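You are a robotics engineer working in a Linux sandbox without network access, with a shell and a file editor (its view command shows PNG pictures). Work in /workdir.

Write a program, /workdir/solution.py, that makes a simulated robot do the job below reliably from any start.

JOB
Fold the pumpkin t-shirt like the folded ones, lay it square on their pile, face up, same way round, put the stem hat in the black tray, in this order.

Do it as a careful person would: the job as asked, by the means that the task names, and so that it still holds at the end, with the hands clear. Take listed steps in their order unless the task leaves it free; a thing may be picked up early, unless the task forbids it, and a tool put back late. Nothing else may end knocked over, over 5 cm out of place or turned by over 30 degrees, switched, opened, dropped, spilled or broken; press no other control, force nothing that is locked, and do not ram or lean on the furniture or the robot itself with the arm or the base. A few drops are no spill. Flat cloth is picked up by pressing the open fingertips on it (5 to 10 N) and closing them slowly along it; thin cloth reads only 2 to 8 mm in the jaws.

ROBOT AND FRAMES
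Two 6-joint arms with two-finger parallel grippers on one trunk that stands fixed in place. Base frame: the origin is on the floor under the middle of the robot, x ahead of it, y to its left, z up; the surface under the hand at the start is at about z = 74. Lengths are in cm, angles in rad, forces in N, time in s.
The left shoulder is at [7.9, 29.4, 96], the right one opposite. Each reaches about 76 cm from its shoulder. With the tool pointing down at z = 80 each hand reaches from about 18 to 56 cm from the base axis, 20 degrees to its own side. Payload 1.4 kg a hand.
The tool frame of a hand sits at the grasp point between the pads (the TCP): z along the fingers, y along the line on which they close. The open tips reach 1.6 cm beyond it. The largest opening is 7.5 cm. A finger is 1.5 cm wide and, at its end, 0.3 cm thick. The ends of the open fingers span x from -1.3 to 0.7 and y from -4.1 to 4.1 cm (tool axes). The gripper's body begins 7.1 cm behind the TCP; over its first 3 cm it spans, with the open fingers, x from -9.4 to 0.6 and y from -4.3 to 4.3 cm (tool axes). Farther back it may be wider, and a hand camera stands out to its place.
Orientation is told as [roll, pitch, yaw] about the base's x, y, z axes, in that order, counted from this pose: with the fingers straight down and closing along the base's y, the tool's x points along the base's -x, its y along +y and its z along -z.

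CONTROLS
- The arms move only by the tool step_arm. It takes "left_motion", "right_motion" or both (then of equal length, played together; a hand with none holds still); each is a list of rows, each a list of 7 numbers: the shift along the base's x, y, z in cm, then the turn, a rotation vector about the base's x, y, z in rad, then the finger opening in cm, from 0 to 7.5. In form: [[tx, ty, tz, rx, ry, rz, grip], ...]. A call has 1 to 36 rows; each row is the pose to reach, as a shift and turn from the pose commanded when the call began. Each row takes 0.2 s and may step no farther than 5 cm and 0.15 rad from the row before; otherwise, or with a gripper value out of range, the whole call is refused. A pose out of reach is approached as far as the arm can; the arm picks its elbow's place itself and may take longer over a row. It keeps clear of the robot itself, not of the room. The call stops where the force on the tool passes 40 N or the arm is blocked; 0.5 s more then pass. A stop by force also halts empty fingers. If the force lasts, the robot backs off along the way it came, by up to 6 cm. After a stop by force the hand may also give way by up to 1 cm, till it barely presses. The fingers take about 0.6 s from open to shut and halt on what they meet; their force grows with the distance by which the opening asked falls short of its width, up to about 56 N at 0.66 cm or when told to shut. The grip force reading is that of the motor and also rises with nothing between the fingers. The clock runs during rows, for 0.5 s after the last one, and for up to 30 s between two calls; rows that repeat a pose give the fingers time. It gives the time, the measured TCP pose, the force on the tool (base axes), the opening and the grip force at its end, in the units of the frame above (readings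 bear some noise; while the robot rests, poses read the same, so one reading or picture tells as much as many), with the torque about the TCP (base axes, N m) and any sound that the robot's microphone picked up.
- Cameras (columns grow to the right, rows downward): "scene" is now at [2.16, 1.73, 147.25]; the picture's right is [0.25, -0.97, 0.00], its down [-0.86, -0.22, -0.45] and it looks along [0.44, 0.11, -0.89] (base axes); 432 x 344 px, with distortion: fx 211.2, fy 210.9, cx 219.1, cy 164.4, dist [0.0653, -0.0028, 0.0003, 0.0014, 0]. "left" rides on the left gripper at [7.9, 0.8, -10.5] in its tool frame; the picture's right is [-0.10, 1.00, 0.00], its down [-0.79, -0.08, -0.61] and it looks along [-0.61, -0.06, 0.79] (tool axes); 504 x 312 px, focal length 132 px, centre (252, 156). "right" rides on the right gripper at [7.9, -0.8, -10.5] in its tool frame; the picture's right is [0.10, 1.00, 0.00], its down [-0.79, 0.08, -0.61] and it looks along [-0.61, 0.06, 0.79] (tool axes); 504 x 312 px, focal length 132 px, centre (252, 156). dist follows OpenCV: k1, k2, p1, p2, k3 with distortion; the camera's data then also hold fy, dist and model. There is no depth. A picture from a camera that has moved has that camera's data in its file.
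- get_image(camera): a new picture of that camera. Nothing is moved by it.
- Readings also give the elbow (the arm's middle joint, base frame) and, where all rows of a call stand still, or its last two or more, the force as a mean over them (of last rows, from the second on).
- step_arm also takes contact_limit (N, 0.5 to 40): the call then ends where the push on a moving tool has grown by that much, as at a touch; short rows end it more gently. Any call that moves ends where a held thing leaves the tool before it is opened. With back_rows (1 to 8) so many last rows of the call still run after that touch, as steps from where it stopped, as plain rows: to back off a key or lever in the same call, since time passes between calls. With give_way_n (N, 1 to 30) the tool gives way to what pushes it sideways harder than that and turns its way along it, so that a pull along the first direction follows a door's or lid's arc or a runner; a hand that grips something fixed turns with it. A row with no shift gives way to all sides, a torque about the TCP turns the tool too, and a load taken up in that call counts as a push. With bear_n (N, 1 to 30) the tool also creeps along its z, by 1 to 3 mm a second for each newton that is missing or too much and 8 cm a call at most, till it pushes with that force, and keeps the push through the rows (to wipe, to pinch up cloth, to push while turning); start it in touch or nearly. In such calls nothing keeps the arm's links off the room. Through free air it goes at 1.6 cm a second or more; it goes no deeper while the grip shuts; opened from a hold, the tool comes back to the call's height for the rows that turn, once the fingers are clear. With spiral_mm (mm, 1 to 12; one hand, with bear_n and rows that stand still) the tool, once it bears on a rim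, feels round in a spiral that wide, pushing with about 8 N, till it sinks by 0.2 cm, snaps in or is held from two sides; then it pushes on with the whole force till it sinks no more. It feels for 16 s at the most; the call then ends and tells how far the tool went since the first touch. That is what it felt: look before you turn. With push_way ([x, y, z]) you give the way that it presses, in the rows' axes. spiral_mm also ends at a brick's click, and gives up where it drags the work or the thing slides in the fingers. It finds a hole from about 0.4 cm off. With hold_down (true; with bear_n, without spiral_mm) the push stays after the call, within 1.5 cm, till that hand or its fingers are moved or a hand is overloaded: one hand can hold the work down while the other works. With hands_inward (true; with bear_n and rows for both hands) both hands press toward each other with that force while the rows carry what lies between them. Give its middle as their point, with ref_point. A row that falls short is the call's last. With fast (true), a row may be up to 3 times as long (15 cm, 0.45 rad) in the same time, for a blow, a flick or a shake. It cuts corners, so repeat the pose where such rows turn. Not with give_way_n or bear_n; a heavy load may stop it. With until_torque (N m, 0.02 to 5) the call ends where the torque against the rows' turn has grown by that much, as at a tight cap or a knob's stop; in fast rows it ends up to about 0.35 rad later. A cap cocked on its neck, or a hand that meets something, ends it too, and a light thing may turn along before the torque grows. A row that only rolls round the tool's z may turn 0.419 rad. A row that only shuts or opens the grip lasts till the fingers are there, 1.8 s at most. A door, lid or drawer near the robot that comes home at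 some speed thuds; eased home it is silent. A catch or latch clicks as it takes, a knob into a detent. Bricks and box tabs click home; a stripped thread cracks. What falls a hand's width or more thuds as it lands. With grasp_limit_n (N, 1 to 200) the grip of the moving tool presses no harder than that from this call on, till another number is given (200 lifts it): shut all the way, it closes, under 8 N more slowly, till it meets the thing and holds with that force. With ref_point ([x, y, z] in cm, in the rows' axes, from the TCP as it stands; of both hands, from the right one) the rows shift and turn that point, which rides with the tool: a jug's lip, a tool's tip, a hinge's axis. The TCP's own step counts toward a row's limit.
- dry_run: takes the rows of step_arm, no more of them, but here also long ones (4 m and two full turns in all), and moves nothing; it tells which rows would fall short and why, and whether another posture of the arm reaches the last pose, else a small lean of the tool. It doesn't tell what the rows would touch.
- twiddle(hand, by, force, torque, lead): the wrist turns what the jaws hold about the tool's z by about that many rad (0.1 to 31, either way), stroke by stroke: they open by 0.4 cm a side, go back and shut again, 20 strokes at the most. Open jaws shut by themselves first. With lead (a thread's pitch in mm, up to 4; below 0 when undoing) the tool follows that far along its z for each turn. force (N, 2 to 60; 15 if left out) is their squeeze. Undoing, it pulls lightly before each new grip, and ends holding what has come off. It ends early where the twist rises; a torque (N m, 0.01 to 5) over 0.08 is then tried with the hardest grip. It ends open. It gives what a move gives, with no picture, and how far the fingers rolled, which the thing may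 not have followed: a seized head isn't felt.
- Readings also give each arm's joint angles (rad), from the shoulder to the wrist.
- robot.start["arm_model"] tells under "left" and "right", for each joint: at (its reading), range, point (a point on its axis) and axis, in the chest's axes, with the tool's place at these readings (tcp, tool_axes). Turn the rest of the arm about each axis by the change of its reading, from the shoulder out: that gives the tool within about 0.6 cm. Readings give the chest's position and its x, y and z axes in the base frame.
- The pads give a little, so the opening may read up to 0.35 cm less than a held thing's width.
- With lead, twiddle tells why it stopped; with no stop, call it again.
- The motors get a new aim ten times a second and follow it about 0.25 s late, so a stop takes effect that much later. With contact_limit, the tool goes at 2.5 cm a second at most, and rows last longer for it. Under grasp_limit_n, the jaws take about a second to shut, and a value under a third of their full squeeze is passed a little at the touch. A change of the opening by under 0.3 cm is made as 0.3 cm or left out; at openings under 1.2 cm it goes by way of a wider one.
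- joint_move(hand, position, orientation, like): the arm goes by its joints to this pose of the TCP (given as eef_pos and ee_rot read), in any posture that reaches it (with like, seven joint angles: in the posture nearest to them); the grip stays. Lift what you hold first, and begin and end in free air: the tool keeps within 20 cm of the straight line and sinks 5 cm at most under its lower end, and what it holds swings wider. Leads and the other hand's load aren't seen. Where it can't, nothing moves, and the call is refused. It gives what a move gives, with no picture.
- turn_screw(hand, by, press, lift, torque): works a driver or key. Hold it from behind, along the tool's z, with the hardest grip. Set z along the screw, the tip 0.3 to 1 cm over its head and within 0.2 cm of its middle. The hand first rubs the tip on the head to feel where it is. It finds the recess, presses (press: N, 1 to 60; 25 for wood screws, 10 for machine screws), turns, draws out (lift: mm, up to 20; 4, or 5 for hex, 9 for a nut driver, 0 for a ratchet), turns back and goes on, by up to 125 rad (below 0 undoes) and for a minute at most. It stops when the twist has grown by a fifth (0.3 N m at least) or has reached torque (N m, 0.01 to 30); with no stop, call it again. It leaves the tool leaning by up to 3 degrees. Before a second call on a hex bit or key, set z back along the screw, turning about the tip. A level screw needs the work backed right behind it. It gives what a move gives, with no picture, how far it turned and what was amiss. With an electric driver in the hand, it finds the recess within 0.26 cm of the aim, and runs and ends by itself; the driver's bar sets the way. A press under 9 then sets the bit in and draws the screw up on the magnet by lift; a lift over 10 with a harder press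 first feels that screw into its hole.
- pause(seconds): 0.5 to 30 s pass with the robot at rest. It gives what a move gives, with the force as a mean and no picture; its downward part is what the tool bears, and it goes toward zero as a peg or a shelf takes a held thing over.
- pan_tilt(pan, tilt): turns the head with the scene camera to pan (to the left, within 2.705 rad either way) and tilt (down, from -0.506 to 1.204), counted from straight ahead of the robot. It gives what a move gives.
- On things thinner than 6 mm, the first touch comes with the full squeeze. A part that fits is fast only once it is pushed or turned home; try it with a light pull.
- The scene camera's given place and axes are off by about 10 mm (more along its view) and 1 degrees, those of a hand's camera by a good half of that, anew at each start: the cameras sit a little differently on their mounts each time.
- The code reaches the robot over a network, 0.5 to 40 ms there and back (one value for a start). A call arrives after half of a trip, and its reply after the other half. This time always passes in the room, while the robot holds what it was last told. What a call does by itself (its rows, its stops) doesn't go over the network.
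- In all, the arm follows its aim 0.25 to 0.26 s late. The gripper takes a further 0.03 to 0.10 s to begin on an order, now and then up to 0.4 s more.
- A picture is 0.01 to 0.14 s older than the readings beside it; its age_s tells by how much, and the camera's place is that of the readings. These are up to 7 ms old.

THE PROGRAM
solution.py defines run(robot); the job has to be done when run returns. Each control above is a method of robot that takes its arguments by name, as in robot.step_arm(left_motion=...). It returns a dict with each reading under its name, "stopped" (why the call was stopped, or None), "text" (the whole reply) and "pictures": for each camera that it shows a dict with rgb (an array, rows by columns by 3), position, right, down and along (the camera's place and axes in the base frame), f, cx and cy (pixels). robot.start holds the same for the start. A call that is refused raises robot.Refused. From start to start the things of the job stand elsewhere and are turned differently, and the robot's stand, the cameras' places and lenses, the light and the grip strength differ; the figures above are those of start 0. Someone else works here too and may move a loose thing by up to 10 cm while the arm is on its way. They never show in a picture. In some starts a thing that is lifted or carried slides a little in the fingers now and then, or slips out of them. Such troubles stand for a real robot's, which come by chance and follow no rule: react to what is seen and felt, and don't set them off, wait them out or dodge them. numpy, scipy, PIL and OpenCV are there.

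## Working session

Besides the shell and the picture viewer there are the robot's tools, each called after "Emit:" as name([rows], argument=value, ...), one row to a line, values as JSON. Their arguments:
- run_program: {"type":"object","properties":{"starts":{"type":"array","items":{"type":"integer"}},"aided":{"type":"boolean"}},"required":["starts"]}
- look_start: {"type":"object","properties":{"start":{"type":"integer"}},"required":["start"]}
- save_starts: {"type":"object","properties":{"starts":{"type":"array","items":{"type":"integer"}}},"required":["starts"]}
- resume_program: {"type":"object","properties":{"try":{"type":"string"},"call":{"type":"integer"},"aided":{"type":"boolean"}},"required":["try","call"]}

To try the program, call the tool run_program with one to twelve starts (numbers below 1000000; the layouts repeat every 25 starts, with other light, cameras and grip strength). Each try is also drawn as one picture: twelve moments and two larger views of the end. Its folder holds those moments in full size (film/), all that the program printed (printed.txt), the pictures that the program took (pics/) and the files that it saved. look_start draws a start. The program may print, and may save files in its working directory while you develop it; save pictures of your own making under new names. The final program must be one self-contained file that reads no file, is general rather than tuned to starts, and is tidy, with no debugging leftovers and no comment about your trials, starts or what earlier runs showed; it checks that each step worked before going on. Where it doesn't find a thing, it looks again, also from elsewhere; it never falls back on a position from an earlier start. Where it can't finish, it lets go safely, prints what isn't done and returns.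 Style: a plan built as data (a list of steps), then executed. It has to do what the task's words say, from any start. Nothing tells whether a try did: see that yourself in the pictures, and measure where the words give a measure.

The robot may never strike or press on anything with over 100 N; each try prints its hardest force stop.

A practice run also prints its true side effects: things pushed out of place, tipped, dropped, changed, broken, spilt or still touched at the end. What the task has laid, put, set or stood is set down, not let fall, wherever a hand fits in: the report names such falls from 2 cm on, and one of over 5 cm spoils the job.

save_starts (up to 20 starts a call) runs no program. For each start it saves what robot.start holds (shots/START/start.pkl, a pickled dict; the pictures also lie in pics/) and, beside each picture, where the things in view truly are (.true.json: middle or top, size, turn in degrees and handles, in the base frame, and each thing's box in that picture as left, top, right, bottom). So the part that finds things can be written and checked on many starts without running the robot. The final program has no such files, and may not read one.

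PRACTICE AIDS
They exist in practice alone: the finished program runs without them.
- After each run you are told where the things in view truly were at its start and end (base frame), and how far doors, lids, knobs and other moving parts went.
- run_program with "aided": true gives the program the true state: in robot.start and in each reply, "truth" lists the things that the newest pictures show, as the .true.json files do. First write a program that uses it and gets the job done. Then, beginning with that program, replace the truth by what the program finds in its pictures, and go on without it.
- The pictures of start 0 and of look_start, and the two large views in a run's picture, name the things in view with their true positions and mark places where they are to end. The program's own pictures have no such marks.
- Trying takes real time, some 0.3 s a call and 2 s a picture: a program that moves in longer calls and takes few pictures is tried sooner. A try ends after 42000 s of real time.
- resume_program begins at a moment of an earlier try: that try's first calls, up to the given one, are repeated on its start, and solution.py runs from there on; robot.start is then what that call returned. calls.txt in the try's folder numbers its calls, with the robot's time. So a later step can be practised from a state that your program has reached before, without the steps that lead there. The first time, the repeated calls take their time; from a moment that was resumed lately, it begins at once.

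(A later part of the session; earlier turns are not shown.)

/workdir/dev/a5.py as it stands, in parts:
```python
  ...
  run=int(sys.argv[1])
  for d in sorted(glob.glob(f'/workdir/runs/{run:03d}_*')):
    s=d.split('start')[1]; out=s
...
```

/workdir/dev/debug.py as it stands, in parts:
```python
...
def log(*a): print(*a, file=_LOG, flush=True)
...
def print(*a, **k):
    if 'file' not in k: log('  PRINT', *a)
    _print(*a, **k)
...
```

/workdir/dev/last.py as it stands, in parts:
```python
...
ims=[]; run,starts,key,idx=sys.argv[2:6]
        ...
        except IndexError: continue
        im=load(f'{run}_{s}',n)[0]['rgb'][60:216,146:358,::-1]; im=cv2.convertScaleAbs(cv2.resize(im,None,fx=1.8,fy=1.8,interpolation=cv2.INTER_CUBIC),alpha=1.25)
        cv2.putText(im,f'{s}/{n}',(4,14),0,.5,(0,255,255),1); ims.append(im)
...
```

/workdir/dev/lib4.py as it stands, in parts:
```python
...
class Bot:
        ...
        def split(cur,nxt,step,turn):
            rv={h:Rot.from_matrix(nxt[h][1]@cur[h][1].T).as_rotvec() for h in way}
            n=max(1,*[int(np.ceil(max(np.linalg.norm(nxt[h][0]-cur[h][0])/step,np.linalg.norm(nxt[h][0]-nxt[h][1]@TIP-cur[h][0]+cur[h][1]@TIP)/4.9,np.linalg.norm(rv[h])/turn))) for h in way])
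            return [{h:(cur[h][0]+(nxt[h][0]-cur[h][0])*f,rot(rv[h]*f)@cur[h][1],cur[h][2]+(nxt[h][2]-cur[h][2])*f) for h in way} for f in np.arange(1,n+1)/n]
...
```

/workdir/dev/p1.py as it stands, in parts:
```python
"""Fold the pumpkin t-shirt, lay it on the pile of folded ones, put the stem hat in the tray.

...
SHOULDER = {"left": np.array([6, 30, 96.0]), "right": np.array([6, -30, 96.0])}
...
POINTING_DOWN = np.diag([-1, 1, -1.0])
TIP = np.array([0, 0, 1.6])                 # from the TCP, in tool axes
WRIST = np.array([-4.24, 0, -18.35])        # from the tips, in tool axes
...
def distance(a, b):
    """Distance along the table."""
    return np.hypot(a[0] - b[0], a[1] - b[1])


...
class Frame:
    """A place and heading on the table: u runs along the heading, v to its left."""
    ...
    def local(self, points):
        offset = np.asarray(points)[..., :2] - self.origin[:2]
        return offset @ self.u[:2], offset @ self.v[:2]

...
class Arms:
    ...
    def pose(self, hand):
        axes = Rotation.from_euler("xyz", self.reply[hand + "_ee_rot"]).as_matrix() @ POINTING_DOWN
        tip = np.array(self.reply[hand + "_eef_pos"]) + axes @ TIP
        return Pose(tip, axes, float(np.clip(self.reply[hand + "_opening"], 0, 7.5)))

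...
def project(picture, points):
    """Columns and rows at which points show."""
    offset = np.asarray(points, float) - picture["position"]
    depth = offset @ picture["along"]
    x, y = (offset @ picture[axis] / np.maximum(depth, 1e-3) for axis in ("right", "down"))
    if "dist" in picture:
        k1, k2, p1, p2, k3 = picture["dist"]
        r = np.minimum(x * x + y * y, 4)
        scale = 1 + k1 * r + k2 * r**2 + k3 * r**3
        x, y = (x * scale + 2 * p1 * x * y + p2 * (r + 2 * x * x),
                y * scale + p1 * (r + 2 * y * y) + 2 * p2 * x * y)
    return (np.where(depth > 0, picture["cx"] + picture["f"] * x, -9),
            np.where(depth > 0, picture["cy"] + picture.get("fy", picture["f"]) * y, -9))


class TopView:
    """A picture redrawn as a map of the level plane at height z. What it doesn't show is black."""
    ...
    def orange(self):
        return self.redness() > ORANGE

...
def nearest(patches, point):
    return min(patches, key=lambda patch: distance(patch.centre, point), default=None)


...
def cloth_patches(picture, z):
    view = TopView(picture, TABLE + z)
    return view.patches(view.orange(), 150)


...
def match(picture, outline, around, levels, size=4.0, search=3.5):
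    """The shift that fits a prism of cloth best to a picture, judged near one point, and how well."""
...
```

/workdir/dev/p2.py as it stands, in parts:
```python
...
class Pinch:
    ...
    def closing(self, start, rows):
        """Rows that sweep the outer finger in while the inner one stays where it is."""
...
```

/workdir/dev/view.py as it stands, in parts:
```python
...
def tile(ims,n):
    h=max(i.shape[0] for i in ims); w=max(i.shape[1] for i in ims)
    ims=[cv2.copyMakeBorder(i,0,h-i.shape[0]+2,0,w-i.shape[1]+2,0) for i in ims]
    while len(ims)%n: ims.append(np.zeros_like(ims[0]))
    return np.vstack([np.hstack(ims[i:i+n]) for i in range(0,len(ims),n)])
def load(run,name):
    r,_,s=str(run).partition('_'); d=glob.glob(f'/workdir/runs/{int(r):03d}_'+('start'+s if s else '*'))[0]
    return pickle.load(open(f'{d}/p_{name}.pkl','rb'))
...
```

View /workdir/v/o.png

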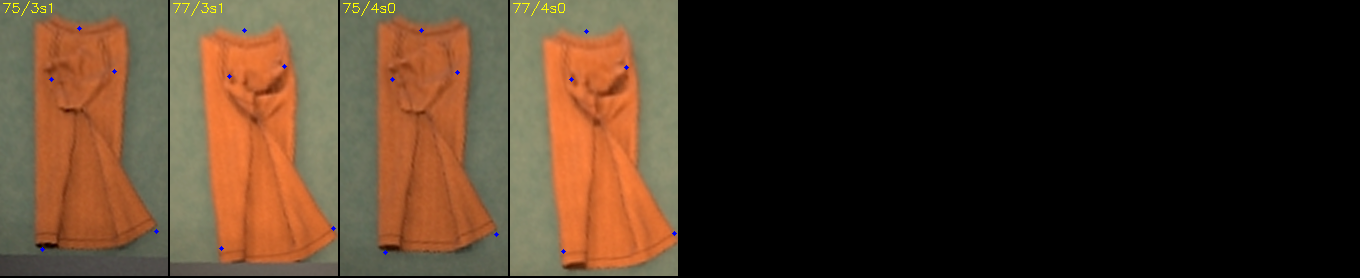

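View /workdir/v/o2.png

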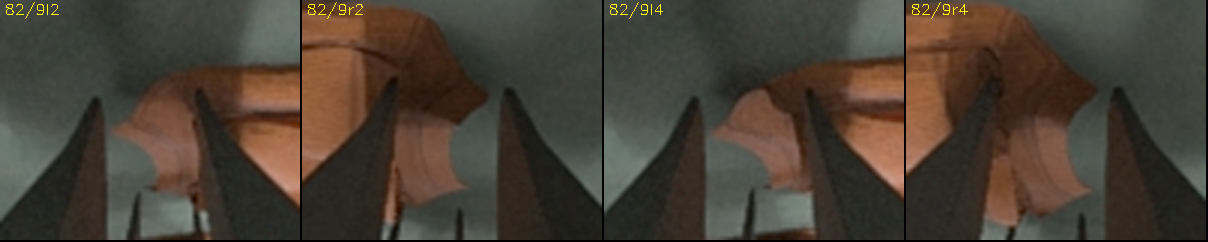

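```bash
cd /workdir/dev
cat > a6.py <<'E'
import sys,re,glob
exec(open('p1.py').read())
np.set_printoptions(precision=2,suppress=True,linewidth=200)
rows=[]
for d in sorted(glob.glob('/workdir/runs/02[0-9]_*')):
    step=None; seen=set()
    for l in open(d+'/log.txt'):
        m=re.match(r'== (\d+)',l)
        if m: step=int(m[1])
        if ' press ' in l and step in (2,3,4,6,9):
            for h,p,r,F in re.findall(r' ([lr])\[(.*?)\]\[(.*?)\] F\[(.*?)\]',l):
                p,r,F=(np.array(a.split(),float) for a in (p,r,F)); hand={'l':'left','r':'right'}[h]
                if F[2]<3 or (step,h) in seen: continue
                seen.add((step,h))
                R=Rotation.from_euler('xyz',np.radians(r)).as_matrix()@POINTING_DOWN
                rows.append((int(d.split('start')[1]),step,h=='l',distance(p,SHOULDER[hand]),distance(p+R@WRIST,SHOULDER[hand]),F[2],p[2],np.degrees(np.arccos(-R[2,2]))))
A=np.array(rows)
for step in (2,3,4,6,9):
    for h in (1,0):
        B=A[(A[:,1]==step)&(A[:,2]==h)]
        if len(B): print(step,'rl'[h],len(B),'reach',B[:,3].mean().round(1),B[:,3].std().round(1),'wrist',B[:,4].mean().round(1),'F',B[:,5].mean().round(1),'lean',B[:,7].mean().round(),'z',B[:,6].mean().round(2),B[:,6].std().round(2))
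B=A[A[:,1]!=9]
for name,X in dict(a=[B[:,3]**0,B[:,3]/50],b=[B[:,3]**0,(B[:,3]/50)**2],c=[B[:,3]**0,(B[:,3]/50)**2,B[:,5]],d=[B[:,3]**0,(B[:,3]/50)**2,B[:,5],B[:,7]/30,B[:,2]],e=[B[:,3]**0,(B[:,4]/40)**2,B[:,7]/30]).items():
    X=np.array(X).T; c=np.linalg.lstsq(X,B[:,6],rcond=None)[0]; r=B[:,6]-X@c; print(name,c,r.std().round(2))
    if name=='d':
        for h in (1,0):
            per=[r[(B[:,0]==s)&(B[:,2]==h)] for s in np.unique(B[:,0])]; per=[p for p in per if len(p)>1]
            print(' between',np.std([p.mean() for p in per]).round(2),'within',np.sqrt(np.mean([p.var(ddof=1) for p in per])).round(2),len(per))
E
python3 a6.py; sed -n '/^== 6/,/^== 7/p' ../runs/021_start83/log.txt | grep -v '!!' | grep -E 'press|pinch_up|PRINT' | cut -c1-200
```

```text
2 l 22 reach 44.9 3.1 wrist 48.2 F 3.6 lean 3.0 z 74.15 0.08
3 l 15 reach 54.5 3.7 wrist 52.5 F 4.3 lean 19.0 z 74.79 0.3
3 r 3 reach 49.7 1.7 wrist 50.3 F 3.7 lean 11.0 z 74.53 0.37
4 l 16 reach 50.7 2.3 wrist 48.2 F 4.1 lean 21.0 z 74.78 0.22
6 l 21 reach 21.4 2.2 wrist 19.0 F 7.7 lean 28.0 z 74.57 0.23
6 r 19 reach 45.9 5.0 wrist 40.9 F 5.9 lean 28.0 z 75.09 0.53
9 l 22 reach 29.5 1.9 wrist 24.6 F 8.4 lean 30.0 z 74.9 0.29
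9 r 21 reach 49.7 4.9 wrist 43.6 F 6.1 lean 30.0 z 75.33 0.56
a [74.34  0.36] 0.44
b [74.43  0.28] 0.44
c [73.77  0.57  0.08] 0.4
d [73.91  0.43  0.01  0.75 -0.2 ] 0.29
 between 0.13 within 0.22 23
 between 0.41 within 0.42 3
e [73.63  0.31  1.03] 0.31
63 [76] press l[24.7 19.1 74.7][15 -28 -93] F[-1 0 3] o3.76/0 r[27. 8.5 75. ][-16 -28 103] F[0 0 0] o3.78/0 STOP stopped in row 7 (left hand): the force on the tool passed its limit at 40 N (the readi
  PRINT Trouble in 'fold the hem up to the collar': stopped in row 7 (left hand): the force on the tool passed its limit at 40 N (the readings are from after the stop); the commanded pose is now the m
74 [92] press l[24.7 19.3 74.7][15 -28 -92] F[-1 0 2] o3.76/0 r[26.9 8.6 75. ][-15 -29 102] F[0 0 1] o3.78/0 STOP stopped in row 7 (left hand): the force on the tool passed its limit at 40 N (the read
  PRINT Trouble in 'fold the hem up to the collar': stopped in row 7 (left hand): the force on the tool passed its limit at 40 N (the readings are from after the stop); the commanded pose is now the m
  PRINT Not done: fold the hem up to the collar; turn the folded shirt round; measure the pile; lay the shirt on the pile; put the hat in the tray
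```

```bash
cd /workdir/dev; cat last.py; cat > a7.py <<'E'
import sys,re,glob,pickle
exec(open('p1.py').read())
from view import load,tile
np.set_printoptions(precision=1,suppress=True,linewidth=200)
run=21; ims=[]
def sh(r): return [t for t in r['truth'] if t['name']=='pumpkin t-shirt'][0]
for d in sorted(glob.glob(f'/workdir/runs/{run:03d}_*')):
    s=d.split('start')[1]; L=open(d+'/log.txt').read(); st=pickle.load(open(d+'/state4.pkl','rb'))
    n=re.findall(r'pic (3[lr]\d+)',L)[-2]; hand={'l':'left','r':'right'}[n[1]]
    p,r,last=load(f'{run}_{s}',n); R=Rotation.from_euler('xyz',last[hand+'_ee_rot']).as_matrix()@POINTING_DOWN; tip=np.array(last[hand+'_eef_pos'])+R@TIP
    p=dict(p,rgb=(p['rgb']*st['gains'][hand]).astype('f4'),position=p['position']+R@st['mount'][hand])
    floor=74+.7*(distance(tip,SHOULDER[hand])/50)**4
    v=TopView(p,floor+.4,tip,(16,16),.1); m=v.orange()
    ps,rs,_=load(f'{run}_{s}','S3'); ps=dict(ps,rgb=(ps['rgb']*st['gains']['scene']).astype('f4')); t=sh(rs)
    patch=nearest(cloth_patches(ps,.5),t['centre']); F=Frame(t['neck'],0); u,w=F.local(patch.points)
    sw=[np.ptp(w[abs(u-k)<1]) for k in (-14,-9,-4)]
    U,V=Frame(tip,0).local(v.points); hw=[np.ptp(V[m&(abs(U-k)<.5)]) if (m&(abs(U-k)<.5)).any() else 0 for k in (-7,-2,3)]
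    print(s,hand[0],'hand',np.array(hw),'scene',np.array(sw),'diff',np.array(hw)-sw,round(tip[2]-floor,1))
    im=np.clip(v.rgb[::-1,::-1].transpose(1,0,2)[...,::-1],0,255).astype('u1').copy(); cv2.putText(im,s,(4,14),0,.5,(0,255,255),1); ims.append(im)
cv2.imwrite('/workdir/v/o.png',tile(ims,4))
E
python3 a7.py
```

```text
# last.py cols run starts step cam idx[,idx] [z]: hand pictures by index (negative from the end)
from view import *
import re
ims=[]; run,starts,key,idx=sys.argv[2:6]
for s in starts.split(','):
    L=open(glob.glob(f'/workdir/runs/{int(run):03d}_start{s}/log.txt')[0]).read(); N=re.findall(rf'pic ({key}\d+)',L)
    for i in idx.split(','):
        try: n=N[int(i)]
        except IndexError: continue
        im=load(f'{run}_{s}',n)[0]['rgb'][60:216,146:358,::-1]; im=cv2.convertScaleAbs(cv2.resize(im,None,fx=1.8,fy=1.8,interpolation=cv2.INTER_CUBIC),alpha=1.25)
        cv2.putText(im,f'{s}/{n}',(4,14),0,.5,(0,255,255),1); ims.append(im)
cv2.imwrite('/workdir/v/o.png',tile(ims,int(sys.argv[1])))
75 l hand [14.6 15.3 15.8] scene [15.  15.5 15.8] diff [-0.4 -0.2  0.1] 2.8
76 l hand [15.5 16.2 16.6] scene [16.2 16.8 16.8] diff [-0.8 -0.5 -0.1] 3.4
77 l hand [14.6 15.3 15.1] scene [15.  15.5 15. ] diff [-0.4 -0.2  0.1] 3.6
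78 r hand [16.  17.5 13.3] scene [14.5 16.  17.8] diff [ 1.5  1.5 -4.4] 1.0
79 r hand [15.2 14.7 14.2] scene [18.  18.  17.8] diff [-2.8 -3.3 -3.5] 3.0
80 l hand [16.6 16.4 16.2] scene [17.  16.8 16.5] diff [-0.4 -0.3 -0.3] 3.6
81 l hand [16.1 16.7 17. ] scene [16.8 17.2 17.2] diff [-0.7 -0.6 -0.2] 3.4
82 l hand [15.9 16.7 17.3] scene [16.8 17.5 17.8] diff [-0.8 -0.8 -0.4] 3.6
83 l hand [14.8 14.9 14.3] scene [15. 15. 15.] diff [-0.2 -0.1 -0.7] 3.1
84 l hand [16.7 16.7 17. ] scene [16.8 16.8 17.5] diff [-0.1 -0.  -0.5] 3.6
85 l hand [14.6 15.6 15.3] scene [15.2 15.5 15.5] diff [-0.6  0.1 -0.2] 3.0
86 r hand [13.4 16.5 19.2] scene [14.5 15.2 16.5] diff [-1.1  1.2  2.7] 0.2
```

View /workdir/v/o.png

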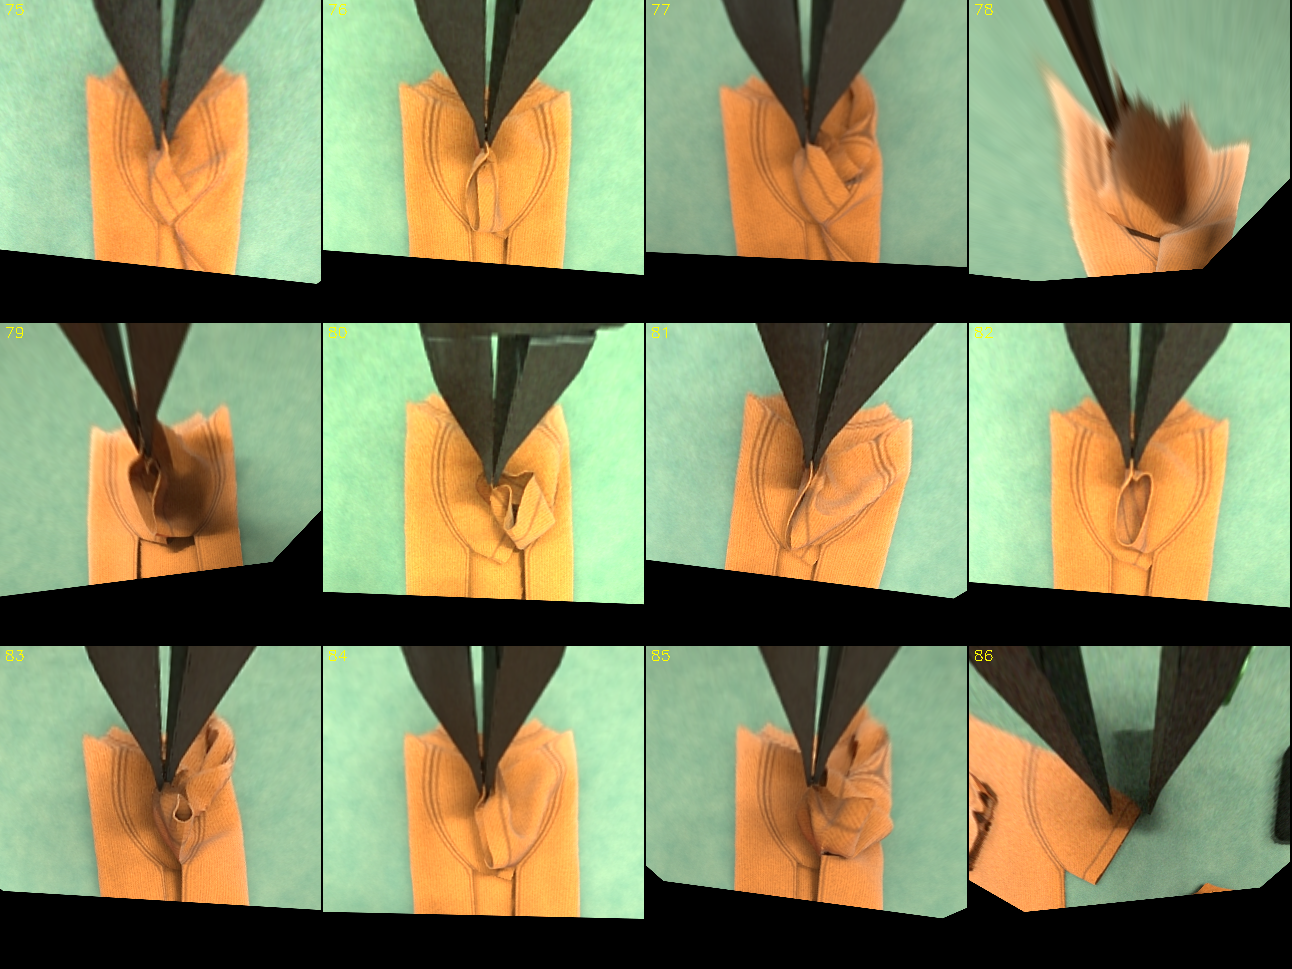

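```bash
cd /workdir/dev; python3 last.py 4 21 76,82,84,81,75,77,83,85 3l -3; for s in 82 77 83 85; do echo -- $s; sed -n '/^== 3/,/^== 4/p' ../runs/021_start$s/log.txt | grep -v '!!' | grep -vE 'pic|park|rise' | tail -12 | cut -c1-120; done
```

```text
-- 82
  > match [-0.1 -0.4] q0.97 at [48.93  0.59]
38 [45] settle l[49.2 0.9 78. ][-1 -14 1] F[1 -1 1] o5.49/0 
  > match [-0.4 -0.2] q0.99 at [48.53  0.39]
40 [46] settle l[48.3 1.2 75.3][0 -14 1] F[0 0 -1] o3.69/0 
41 [48] press l[48.7 0.9 74.7][-1 -14 1] F[-1 0 4] o3.69/0 
  > match [-0.2  0.1] q0.98 at [48.33  0.49]
43 [51] pinch_up l[48.9 1.8 74.7][-2 -16 1] F[0 -2 6] o0.25/54 
44 [52] nudge l[47.8 3.3 75.3][0 -13 1] F[1 -2 0] o0.25/53 
45 [55] swing l[50.7 23.8 78.1][1 -1 1] F[0 0 1] o0.25/53 
47 [57] release l[49.8 25.9 82.3][0 1 1] F[-1 -1 -1] o2.46/0 
  > after: True shirt [19.42 24.8 ] -1.5 out [37.61  8.92] [35.83 -9.13]
== 4 pull the hem clear of the robot (call 51) bias [-0.1 -1. ]
-- 77
43 [48] nudge l[46.9 -5.7 74.9][0 -24 -19] F[2 -1 2] o3.72/0 
44 [51] press l[47.2 -6. 74.8][0 -25 -19] F[1 1 2] o3.72/0 
  > match [-0.9  0.5] q0.98 at [46.31 -6.21]
46 [52] nudge l[45.9 -5.4 75.9][0 -24 -19] F[-1 1 0] o3.72/0 
47 [54] press l[46.3 -5.9 74.9][-1 -26 -19] F[-1 0 2] o3.72/0 
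  > match [ 0.3 -0.4] q0.98 at [46.61 -6.61]
49 [56] pinch_up l[47.1 -5.1 74.9][-2 -27 -18] F[-2 -2 6] o0.2/48 
50 [57] nudge l[46.4 -3.5 75.8][0 -24 -19] F[1 -1 0] o0.2/47 
51 [60] swing l[48.1 14.7 78. ][0 -1 3] F[0 0 0] o0.2/48 
53 [62] release l[47.6 17. 82.8][1 1 3] F[0 0 0] o2.53/0 
  > after: True shirt [17.05 10.74] 7.0 out [2.08 9.07] [  4.16 -10.83]
== 4 pull the hem clear of the robot (call 57) bias [ 0.4 -0.4]
-- 83
40 [48] settle l[53.6 -6.2 75.7][0 -36 -17] F[0 0 1] o3.67/0 
41 [50] press l[53.9 -6.4 74.7][-1 -37 -17] F[-3 1 4] o3.67/0 
  > match [-0.3  0.3] q0.99 at [53.05 -6.48]
43 [52] nudge l[52.8 -5.4 74.9][0 -35 -18] F[1 0 0] o3.67/0 
44 [54] press l[53.3 -6. 74.7][-1 -37 -17] F[-2 1 3] o3.67/1 
  > match [ 0.1 -0.1] q0.99 at [53.15 -6.58]
46 [56] pinch_up l[54.5 -5.4 74.6][-2 -39 -17] F[-2 0 5] o0.26/50 
47 [57] nudge l[53.4 -3.3 75. ][0 -35 -18] F[1 -1 0] o0.26/50 
48 [60] swing l[54.4 15.2 77.8][-4 -10 3] F[1 -1 0] o0.26/50 
50 [62] release l[53.1 17.5 82.1][-3 -8 3] F[1 0 0] o2.48/0 
  > after: True shirt [25.84 12.69] 4.8 out [4.16 8.75] [26.45 -6.66]
== 4 pull the hem clear of the robot (call 54) bias [-1.9 -1.7]
-- 85
40 [46] settle l[54.4 -5.9 74.9][0 -36 -21] F[1 0 0] o3.72/0 
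41 [48] press l[55.2 -6.6 74.5][-1 -39 -21] F[-2 2 2] o3.72/0 
  > match [-0.4  0. ] q0.98 at [54.2 -6.7]
43 [50] nudge l[53.7 -5.5 74.6][0 -37 -21] F[0 0 1] o3.72/0 
44 [52] press l[54.3 -6. 74.5][0 -38 -21] F[-2 2 2] o3.72/0 
  > match [0. 0.] q0.98 at [54.2 -6.7]
46 [54] pinch_up l[55.7 -5.6 74.5][-2 -41 -20] F[-1 0 5] o0.17/44 
47 [55] nudge l[54.4 -3.5 74.7][0 -37 -21] F[2 -2 0] o0.17/44 
48 [58] swing l[56.8 14.4 77.8][-4 -16 -1] F[0 0 0] o0.17/44 
50 [60] release l[55.6 17. 82.3][-4 -15 -1] F[2 0 -2] o2.5/0 
  > after: True shirt [27.82 17.05] -3.3 out [37.03  8.11] [ 3.68 -8.6 ]
== 4 pull the hem clear of the robot (call 54) bias [-1.4 -1.7]
```

View /workdir/v/o.png

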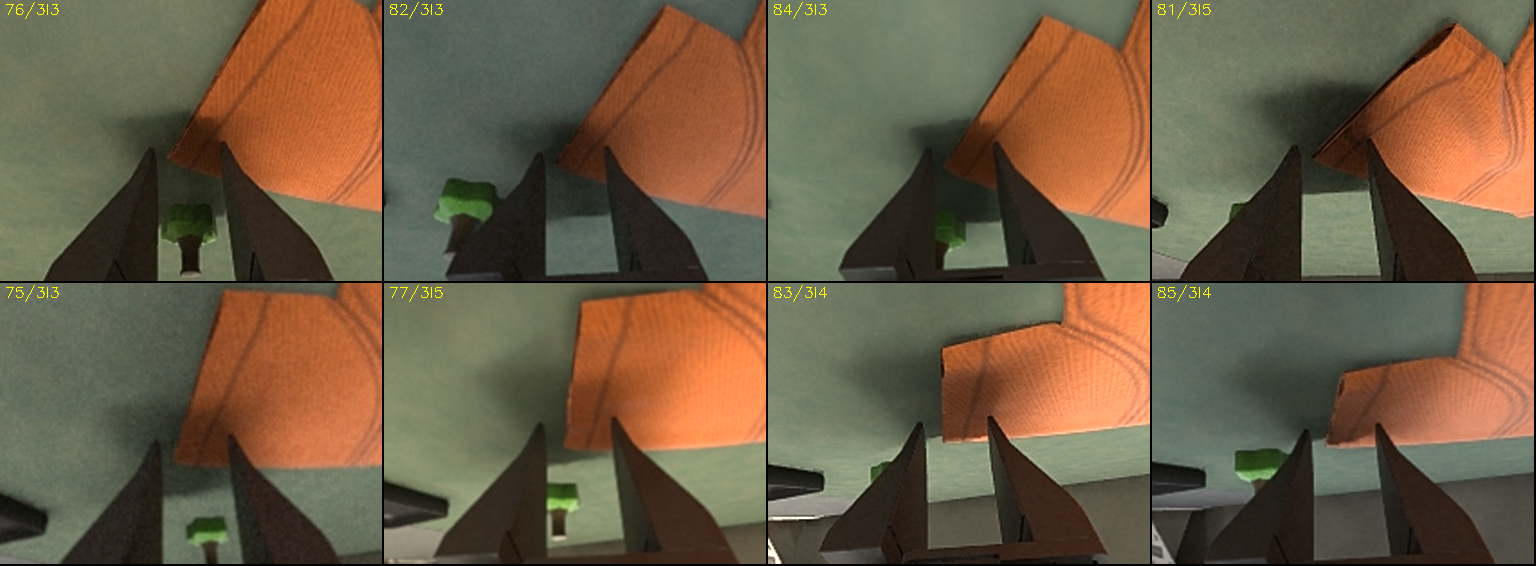

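```bash
cd /workdir/dev
for s in 75 76 77 78 79 80 81 82 84 85 86; do echo -n "$s: "; sed -n '/^== 6/,/^== 7/p' ../runs/021_start$s/log.txt | grep -E ' (pinch_up|press) ' | sed -E 's/\[-?[0-9]+ -?[0-9]+ -?[0-9]+\] F/F/g' | awk '{printf "%s", ($3=="press")?"p":" "; if($3!="press") for(i=1;i<=NF;i++) if($i ~ /^o[0-9]/) printf "%s ", $i}'; echo; done; sed -n '/^== 6/,/^== 7/p' ../runs/023_start82/log.txt | grep -v '!!' | sed -E 's/\[\[.*\]\] //' | cut -c1-150
cat > t4.py <<'E'
from view import *
import re
ims=[]
for run,s in ((23,82),(21,81),(21,85),(21,80),(21,82),(21,84)):
    L=open(glob.glob(f'/workdir/runs/{run:03d}_start{s}/log.txt')[0]).read().split('== 9')[1].split('\n')
    i=[k for k,l in enumerate(L) if re.search(r' (carry|lay_on_pile) l\[\S+ \S+ 8[3-7]',l)][0]
    for l in L[i+1:i+5]:
        m=re.search(r'pic (\S+)',l)
        if m:
            im=cv2.convertScaleAbs(load(f'{run}_{s}',m[1])[0]['rgb'][10:210,130:375,::-1],alpha=1.25); cv2.putText(im,f'{run}/{s}/{m[1]}',(4,14),0,.5,(0,255,255),1); ims.append(im)
cv2.imwrite('/workdir/v/o.png',tile(ims,6))
E
python3 t4.py
```

```text
75: p o0.23/56 o0.2/56 
76: p o0.38/8 o0.26/54 
77: ppp o0.19/29 o0.17/37 
78: ppp o0.0/1 o0.0/0  o5.45/0 o5.5/0 ppp o0.0/0 o0.0/3  o5.47/0 o5.45/0 ppp o0.0/0 o0.0/44  o5.53/0 o5.53/0 ppp o0.0/44 o0.0/35  o5.45/0 o5.5/0 ppp o0.0/44 o0.0/0  o5.45/0 o5.55/0 ppp o0.0/1 o0.0/45  o5.5/0 o5.45/0 
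79: p o0.24/41 o0.23/40 
80: p o0.24/58 o0.34/49 
81: p o0.19/50 o0.0/39  o5.52/0 pp o0.41/16 
82: ppp o0.63/8 o0.24/58 
84: p o0.32/50 o0.47/5 
85: p o0.34/54 o0.37/17 
86: ppp o0.0/40 o0.0/38  o5.52/0 o5.46/0 ppp o0.0/41 o0.0/37  o5.54/0 o5.52/0 ppp o0.0/36 o0.0/38  o5.49/0 o5.52/0 ppp o0.0/36 o0.0/41  o5.49/0 o5.49/0 ppp o0.0/41 o0.0/41  o5.52/0 o5.49/0 ppp o0.0/40 o0.0/40  o5.52/0 o5.52/0 
== 6 fold the hem up to the collar (call 59) bias [-0.1 -1. ]
60 pic 6s0 [62.2, 23.3, 74.2] 76.7
61 [80] come l[24.7 28.9 82.9][15 -28 -98] F[2 1 1] o5.51/0 r[24. 17.5 83. ][-15 -29 95] F[0 -2 0] o5.53/0 
62 pic 6l0 [62.2, 23.3, 74.2] 76.7
  > match [ 0.5 -0.6] q1.00 at [24.41 28.18]
63 pic 6r0 [62.2, 23.3, 74.2] 76.7
  > match [-1.2  5.2] q0.99 at [22.4  22.78]
64 [81] land_on_edges l[25.1 29.8 80.6][15 -28 -98] F[0 0 0] o5.51/0 r[23.2 18.2 80.5][-15 -28 96] F[0 -2 0] o5.53/0 
65 pic 6l1 [62.2, 23.3, 74.2] 76.7
  > match [-0.1  0.2] q1.00 at [24.31 28.38]
66 pic 6r1 [62.2, 23.3, 74.2] 76.7
  > match [0.  0.2] q0.99 at [22.4  22.98]
67 [82] land_on_edges l[25.7 30.9 77.6][14 -28 -96] F[0 -1 0] o3.81/0 r[23.3 18.3 80.6][-15 -28 96] F[0 0 0] o3.83/0 
68 [84] press l[25.8 30.9 75.1][14 -28 -97] F[-1 0 1] o3.81/0 r[23.3 18.8 78.6][-15 -29 96] F[0 -1 1] o3.83/0 
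69 pic 6l2 [62.2, 23.3, 74.2] 76.7
  > match [-0.2  0.5] q0.99 at [24.11 28.88]
70 pic 6r2 [62.2, 23.3, 74.2] 76.7
  > match [-0.1 -1.2] q1.00 at [22.3  21.78]
71 [86] land_on_edges l[25. 30.7 77.4][14 -28 -96] F[0 0 2] o3.81/0 r[22.4 19.8 81.1][-15 -29 96] F[0 -1 0] o3.83/0 
72 [88] press l[25. 30.6 74.9][14 -28 -96] F[-2 0 7] o3.81/0 r[22.4 20.1 78.8][-15 -29 96] F[0 0 1] o3.83/0 
73 pic 6l3 [62.2, 23.3, 74.2] 76.7
  > match [-0.2 -0.2] q0.98 at [23.91 28.68]
74 pic 6r3 [62.2, 23.3, 74.2] 76.7
  > match [-0.3 -1.3] q1.00 at [22.   20.48]
75 [89] land_on_edges l[24.9 30.6 77.2][14 -28 -96] F[-1 -1 1] o3.81/0 
76 [91] press l[24.8 30.6 74.9][14 -28 -96] F[-1 3 10] o3.81/0 
77 pic 6l4 [62.2, 23.3, 74.2] 76.7
  > match [0.  0.2] q0.98 at [23.91 28.88]
78 [93] pinch_up l[26.2 30.1 74.7][15 -30 -97] F[-2 1 4] o0.22/59 r[24.2 19.7 76.7][-17 -28 96] F[-1 -1 1] o0.0/45 
79 [94] pinch_up l[26.5 30. 76.4][15 -30 -97] F[0 0 -1] o0.21/58 r[24.3 19. 78.2][-16 -27 96] F[0 1 0] o0.0/45 
80 [96] pinch_up r[24.4 19.1 78.4][-16 -27 96] F[0 0 -1] o5.52/0 
81 [96] land_on_edges r[23.6 19.6 78.6][-15 -27 96] F[1 -1 -1] o5.52/0 
82 pic 6r4 [61.8, 23.6, 74.2] 77.7
  > match [0.2 2. ] q1.00 at [22.2  22.48]
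83 [98] land_on_edges r[23.6 19.6 78.6][-15 -27 96] F[0 0 0] o4.52/0 
84 [100] press r[23.8 20.2 77.6][-16 -29 96] F[0 0 0] o4.52/0 
85 pic 6r5 [61.8, 23.6, 74.2] 77.7
  > match [ 0.2 -1.3] q0.99 at [22.4  21.18]
86 [101] land_on_edges r[22.8 19.6 78.8][-15 -27 96] F[1 1 -1] o4.52/0 
87 [102] press r[22.8 19.6 78.8][-15 -27 96] F[0 0 0] o4.52/0 
88 pic 6r6 [61.8, 23.6, 74.2] 77.7
  > match [-0.2 -1.4] q0.98 at [22.2  19.78]
89 [104] pinch_up r[25.1 20.3 78.4][-19 -28 97] F[-2 0 0] o0.0/41 
90 [105] pinch_up r[25.2 19.5 79.7][-18 -26 96] F[-1 1 0] o0.0/40 
91 [106] pinch_up r[25.2 19.6 80.1][-18 -27 97] F[-1 0 0] o5.52/0 
92 [107] land_on_edges r[23.9 20.1 79.1][-14 -30 95] F[0 1 -1] o5.52/0 
93 pic 6r7 [61.8, 23.6, 74.2] 77.7
  > match [0.1 2.6] q0.99 at [22.3  22.38]
94 [108] land_on_edges r[23.6 20.2 79. ][-14 -30 95] F[-1 -3 1] o5.12/0 
95 [110] press r[23.6 20.5 77.7][-14 -30 95] F[0 1 0] o5.12/0 
96 pic 6r8 [61.8, 23.6, 74.2] 77.7
  > match [ 0.1 -2.3] q1.00 at [22.4  20.08]
97 [112] pinch_up r[26. 21.1 76.4][-19 -31 97] F[-2 -1 4] o0.19/46 
98 [113] pinch_up r[26.2 19. 77.1][-17 -29 96] F[0 2 -1] o0.19/46 
  > take_edge [12.04  1.22]
99 [116] carry l[22.8 32.1 93.2][6 -31 -87] F[0 1 -1] o0.21/58 r[22.4 20.4 93.5][-10 -28 94] F[0 -1 -1] o0.19/45 
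100 pic 6l5 [50.3, 25.0, 74.2] 94.7
101 pic 6r9 [50.3, 25.0, 74.2] 94.7
102 [118] carry l[35.1 31.5 87.9][6 -30 -94] F[-1 -1 0] o0.21/58 r[34.7 20.1 89. ][-6 -30 91] F[-2 -4 -1] o0.19/46 
103 pic 6l6 [50.1, 25.2, 74.2] 89.3
  > match [ 2.  -0.8] q0.96 at [50.7  30.84]
104 pic 6r10 [50.1, 25.2, 74.2] 89.3
  > match [1.  4.2] q1.00 at [49.28 20.85]
105 [120] carry l[44.6 33. 79.7][1 -31 -92] F[-3 -1 0] o0.21/58 r[43.2 21.5 79.9][-4 -43 91] F[-4 -4 0] o0.19/46 
106 pic 6l7 [50.1, 25.2, 74.2] 81.2
  > match [ 0.  -1.6] q0.98 at [50.2  31.74]
107 pic 6r11 [50.1, 25.2, 74.2] 81.2
  > match [-0.1  2.6] q0.99 at [49.68 20.95]
108 [121] carry l[47.8 33.4 77.1][1 -31 -92] F[-2 0 0] o0.21/58 r[47. 22.3 77.6][-10 -49 96] F[0 0 1] o0.19/45 
109 pic 6l8 [51.7, 25.8, 74.2] 78.5
110 [123] release l[49.4 35.2 81.3][-1 -30 -91] F[-1 0 0] o2.52/0 r[48.3 18.3 79.3][-12 -49 96] F[2 2 0] o2.54/0 
111 pic 6l9 [51.8, 24.3, 74.2] 77.3
112 [124] let_fall l[46.8 41.3 84.2][-2 -30 -88] F[1 1 -1] o2.52/0 r[45.5 12.6 82.7][-12 -49 97] F[1 1 -1] o2.54/0 
113 [125] rise l[46.7 41.3 85.5][-2 -30 -88] F[1 0 -2] o2.52/0 r[45.2 12.3 84.6][-12 -49 96] F[0 0 -1] o2.54/0 
114 [131] park l[24. 49.7 97.8][0 -17 45] F[1 -1 -1] o3.82/0 r[23.8 -45.2 97.8][-2 -15 -29] F[0 2 0] o4.04/0 
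115 pic 6s1 [51.8, 24.3, 74.2] 77.3
  > after: True shirt [23.86 24.55] -1.6 box [42.27 25.12] -5.0 [19.51 17.65  1.  ]
== 7 turn the folded shirt round (call 115) bias [-0.7  0.3]Traceback (most recent call last):
  File "/workdir/dev/t4.py", line 6, in <module>
    i=[k for k,l in enumerate(L) if re.search(r' (carry|lay_on_pile) l\[\S+ \S+ 8[3-7]',l)][0]
      ~~~~~~~~~~~~~~~~~~~~~~~~~~~~~~~~~~~~~~~~~~~~~~~~~~~~~~~~~~~~~~~~~~~~~~~~~~~~~~~~~~~~~^^^
IndexError: list index out of range
```

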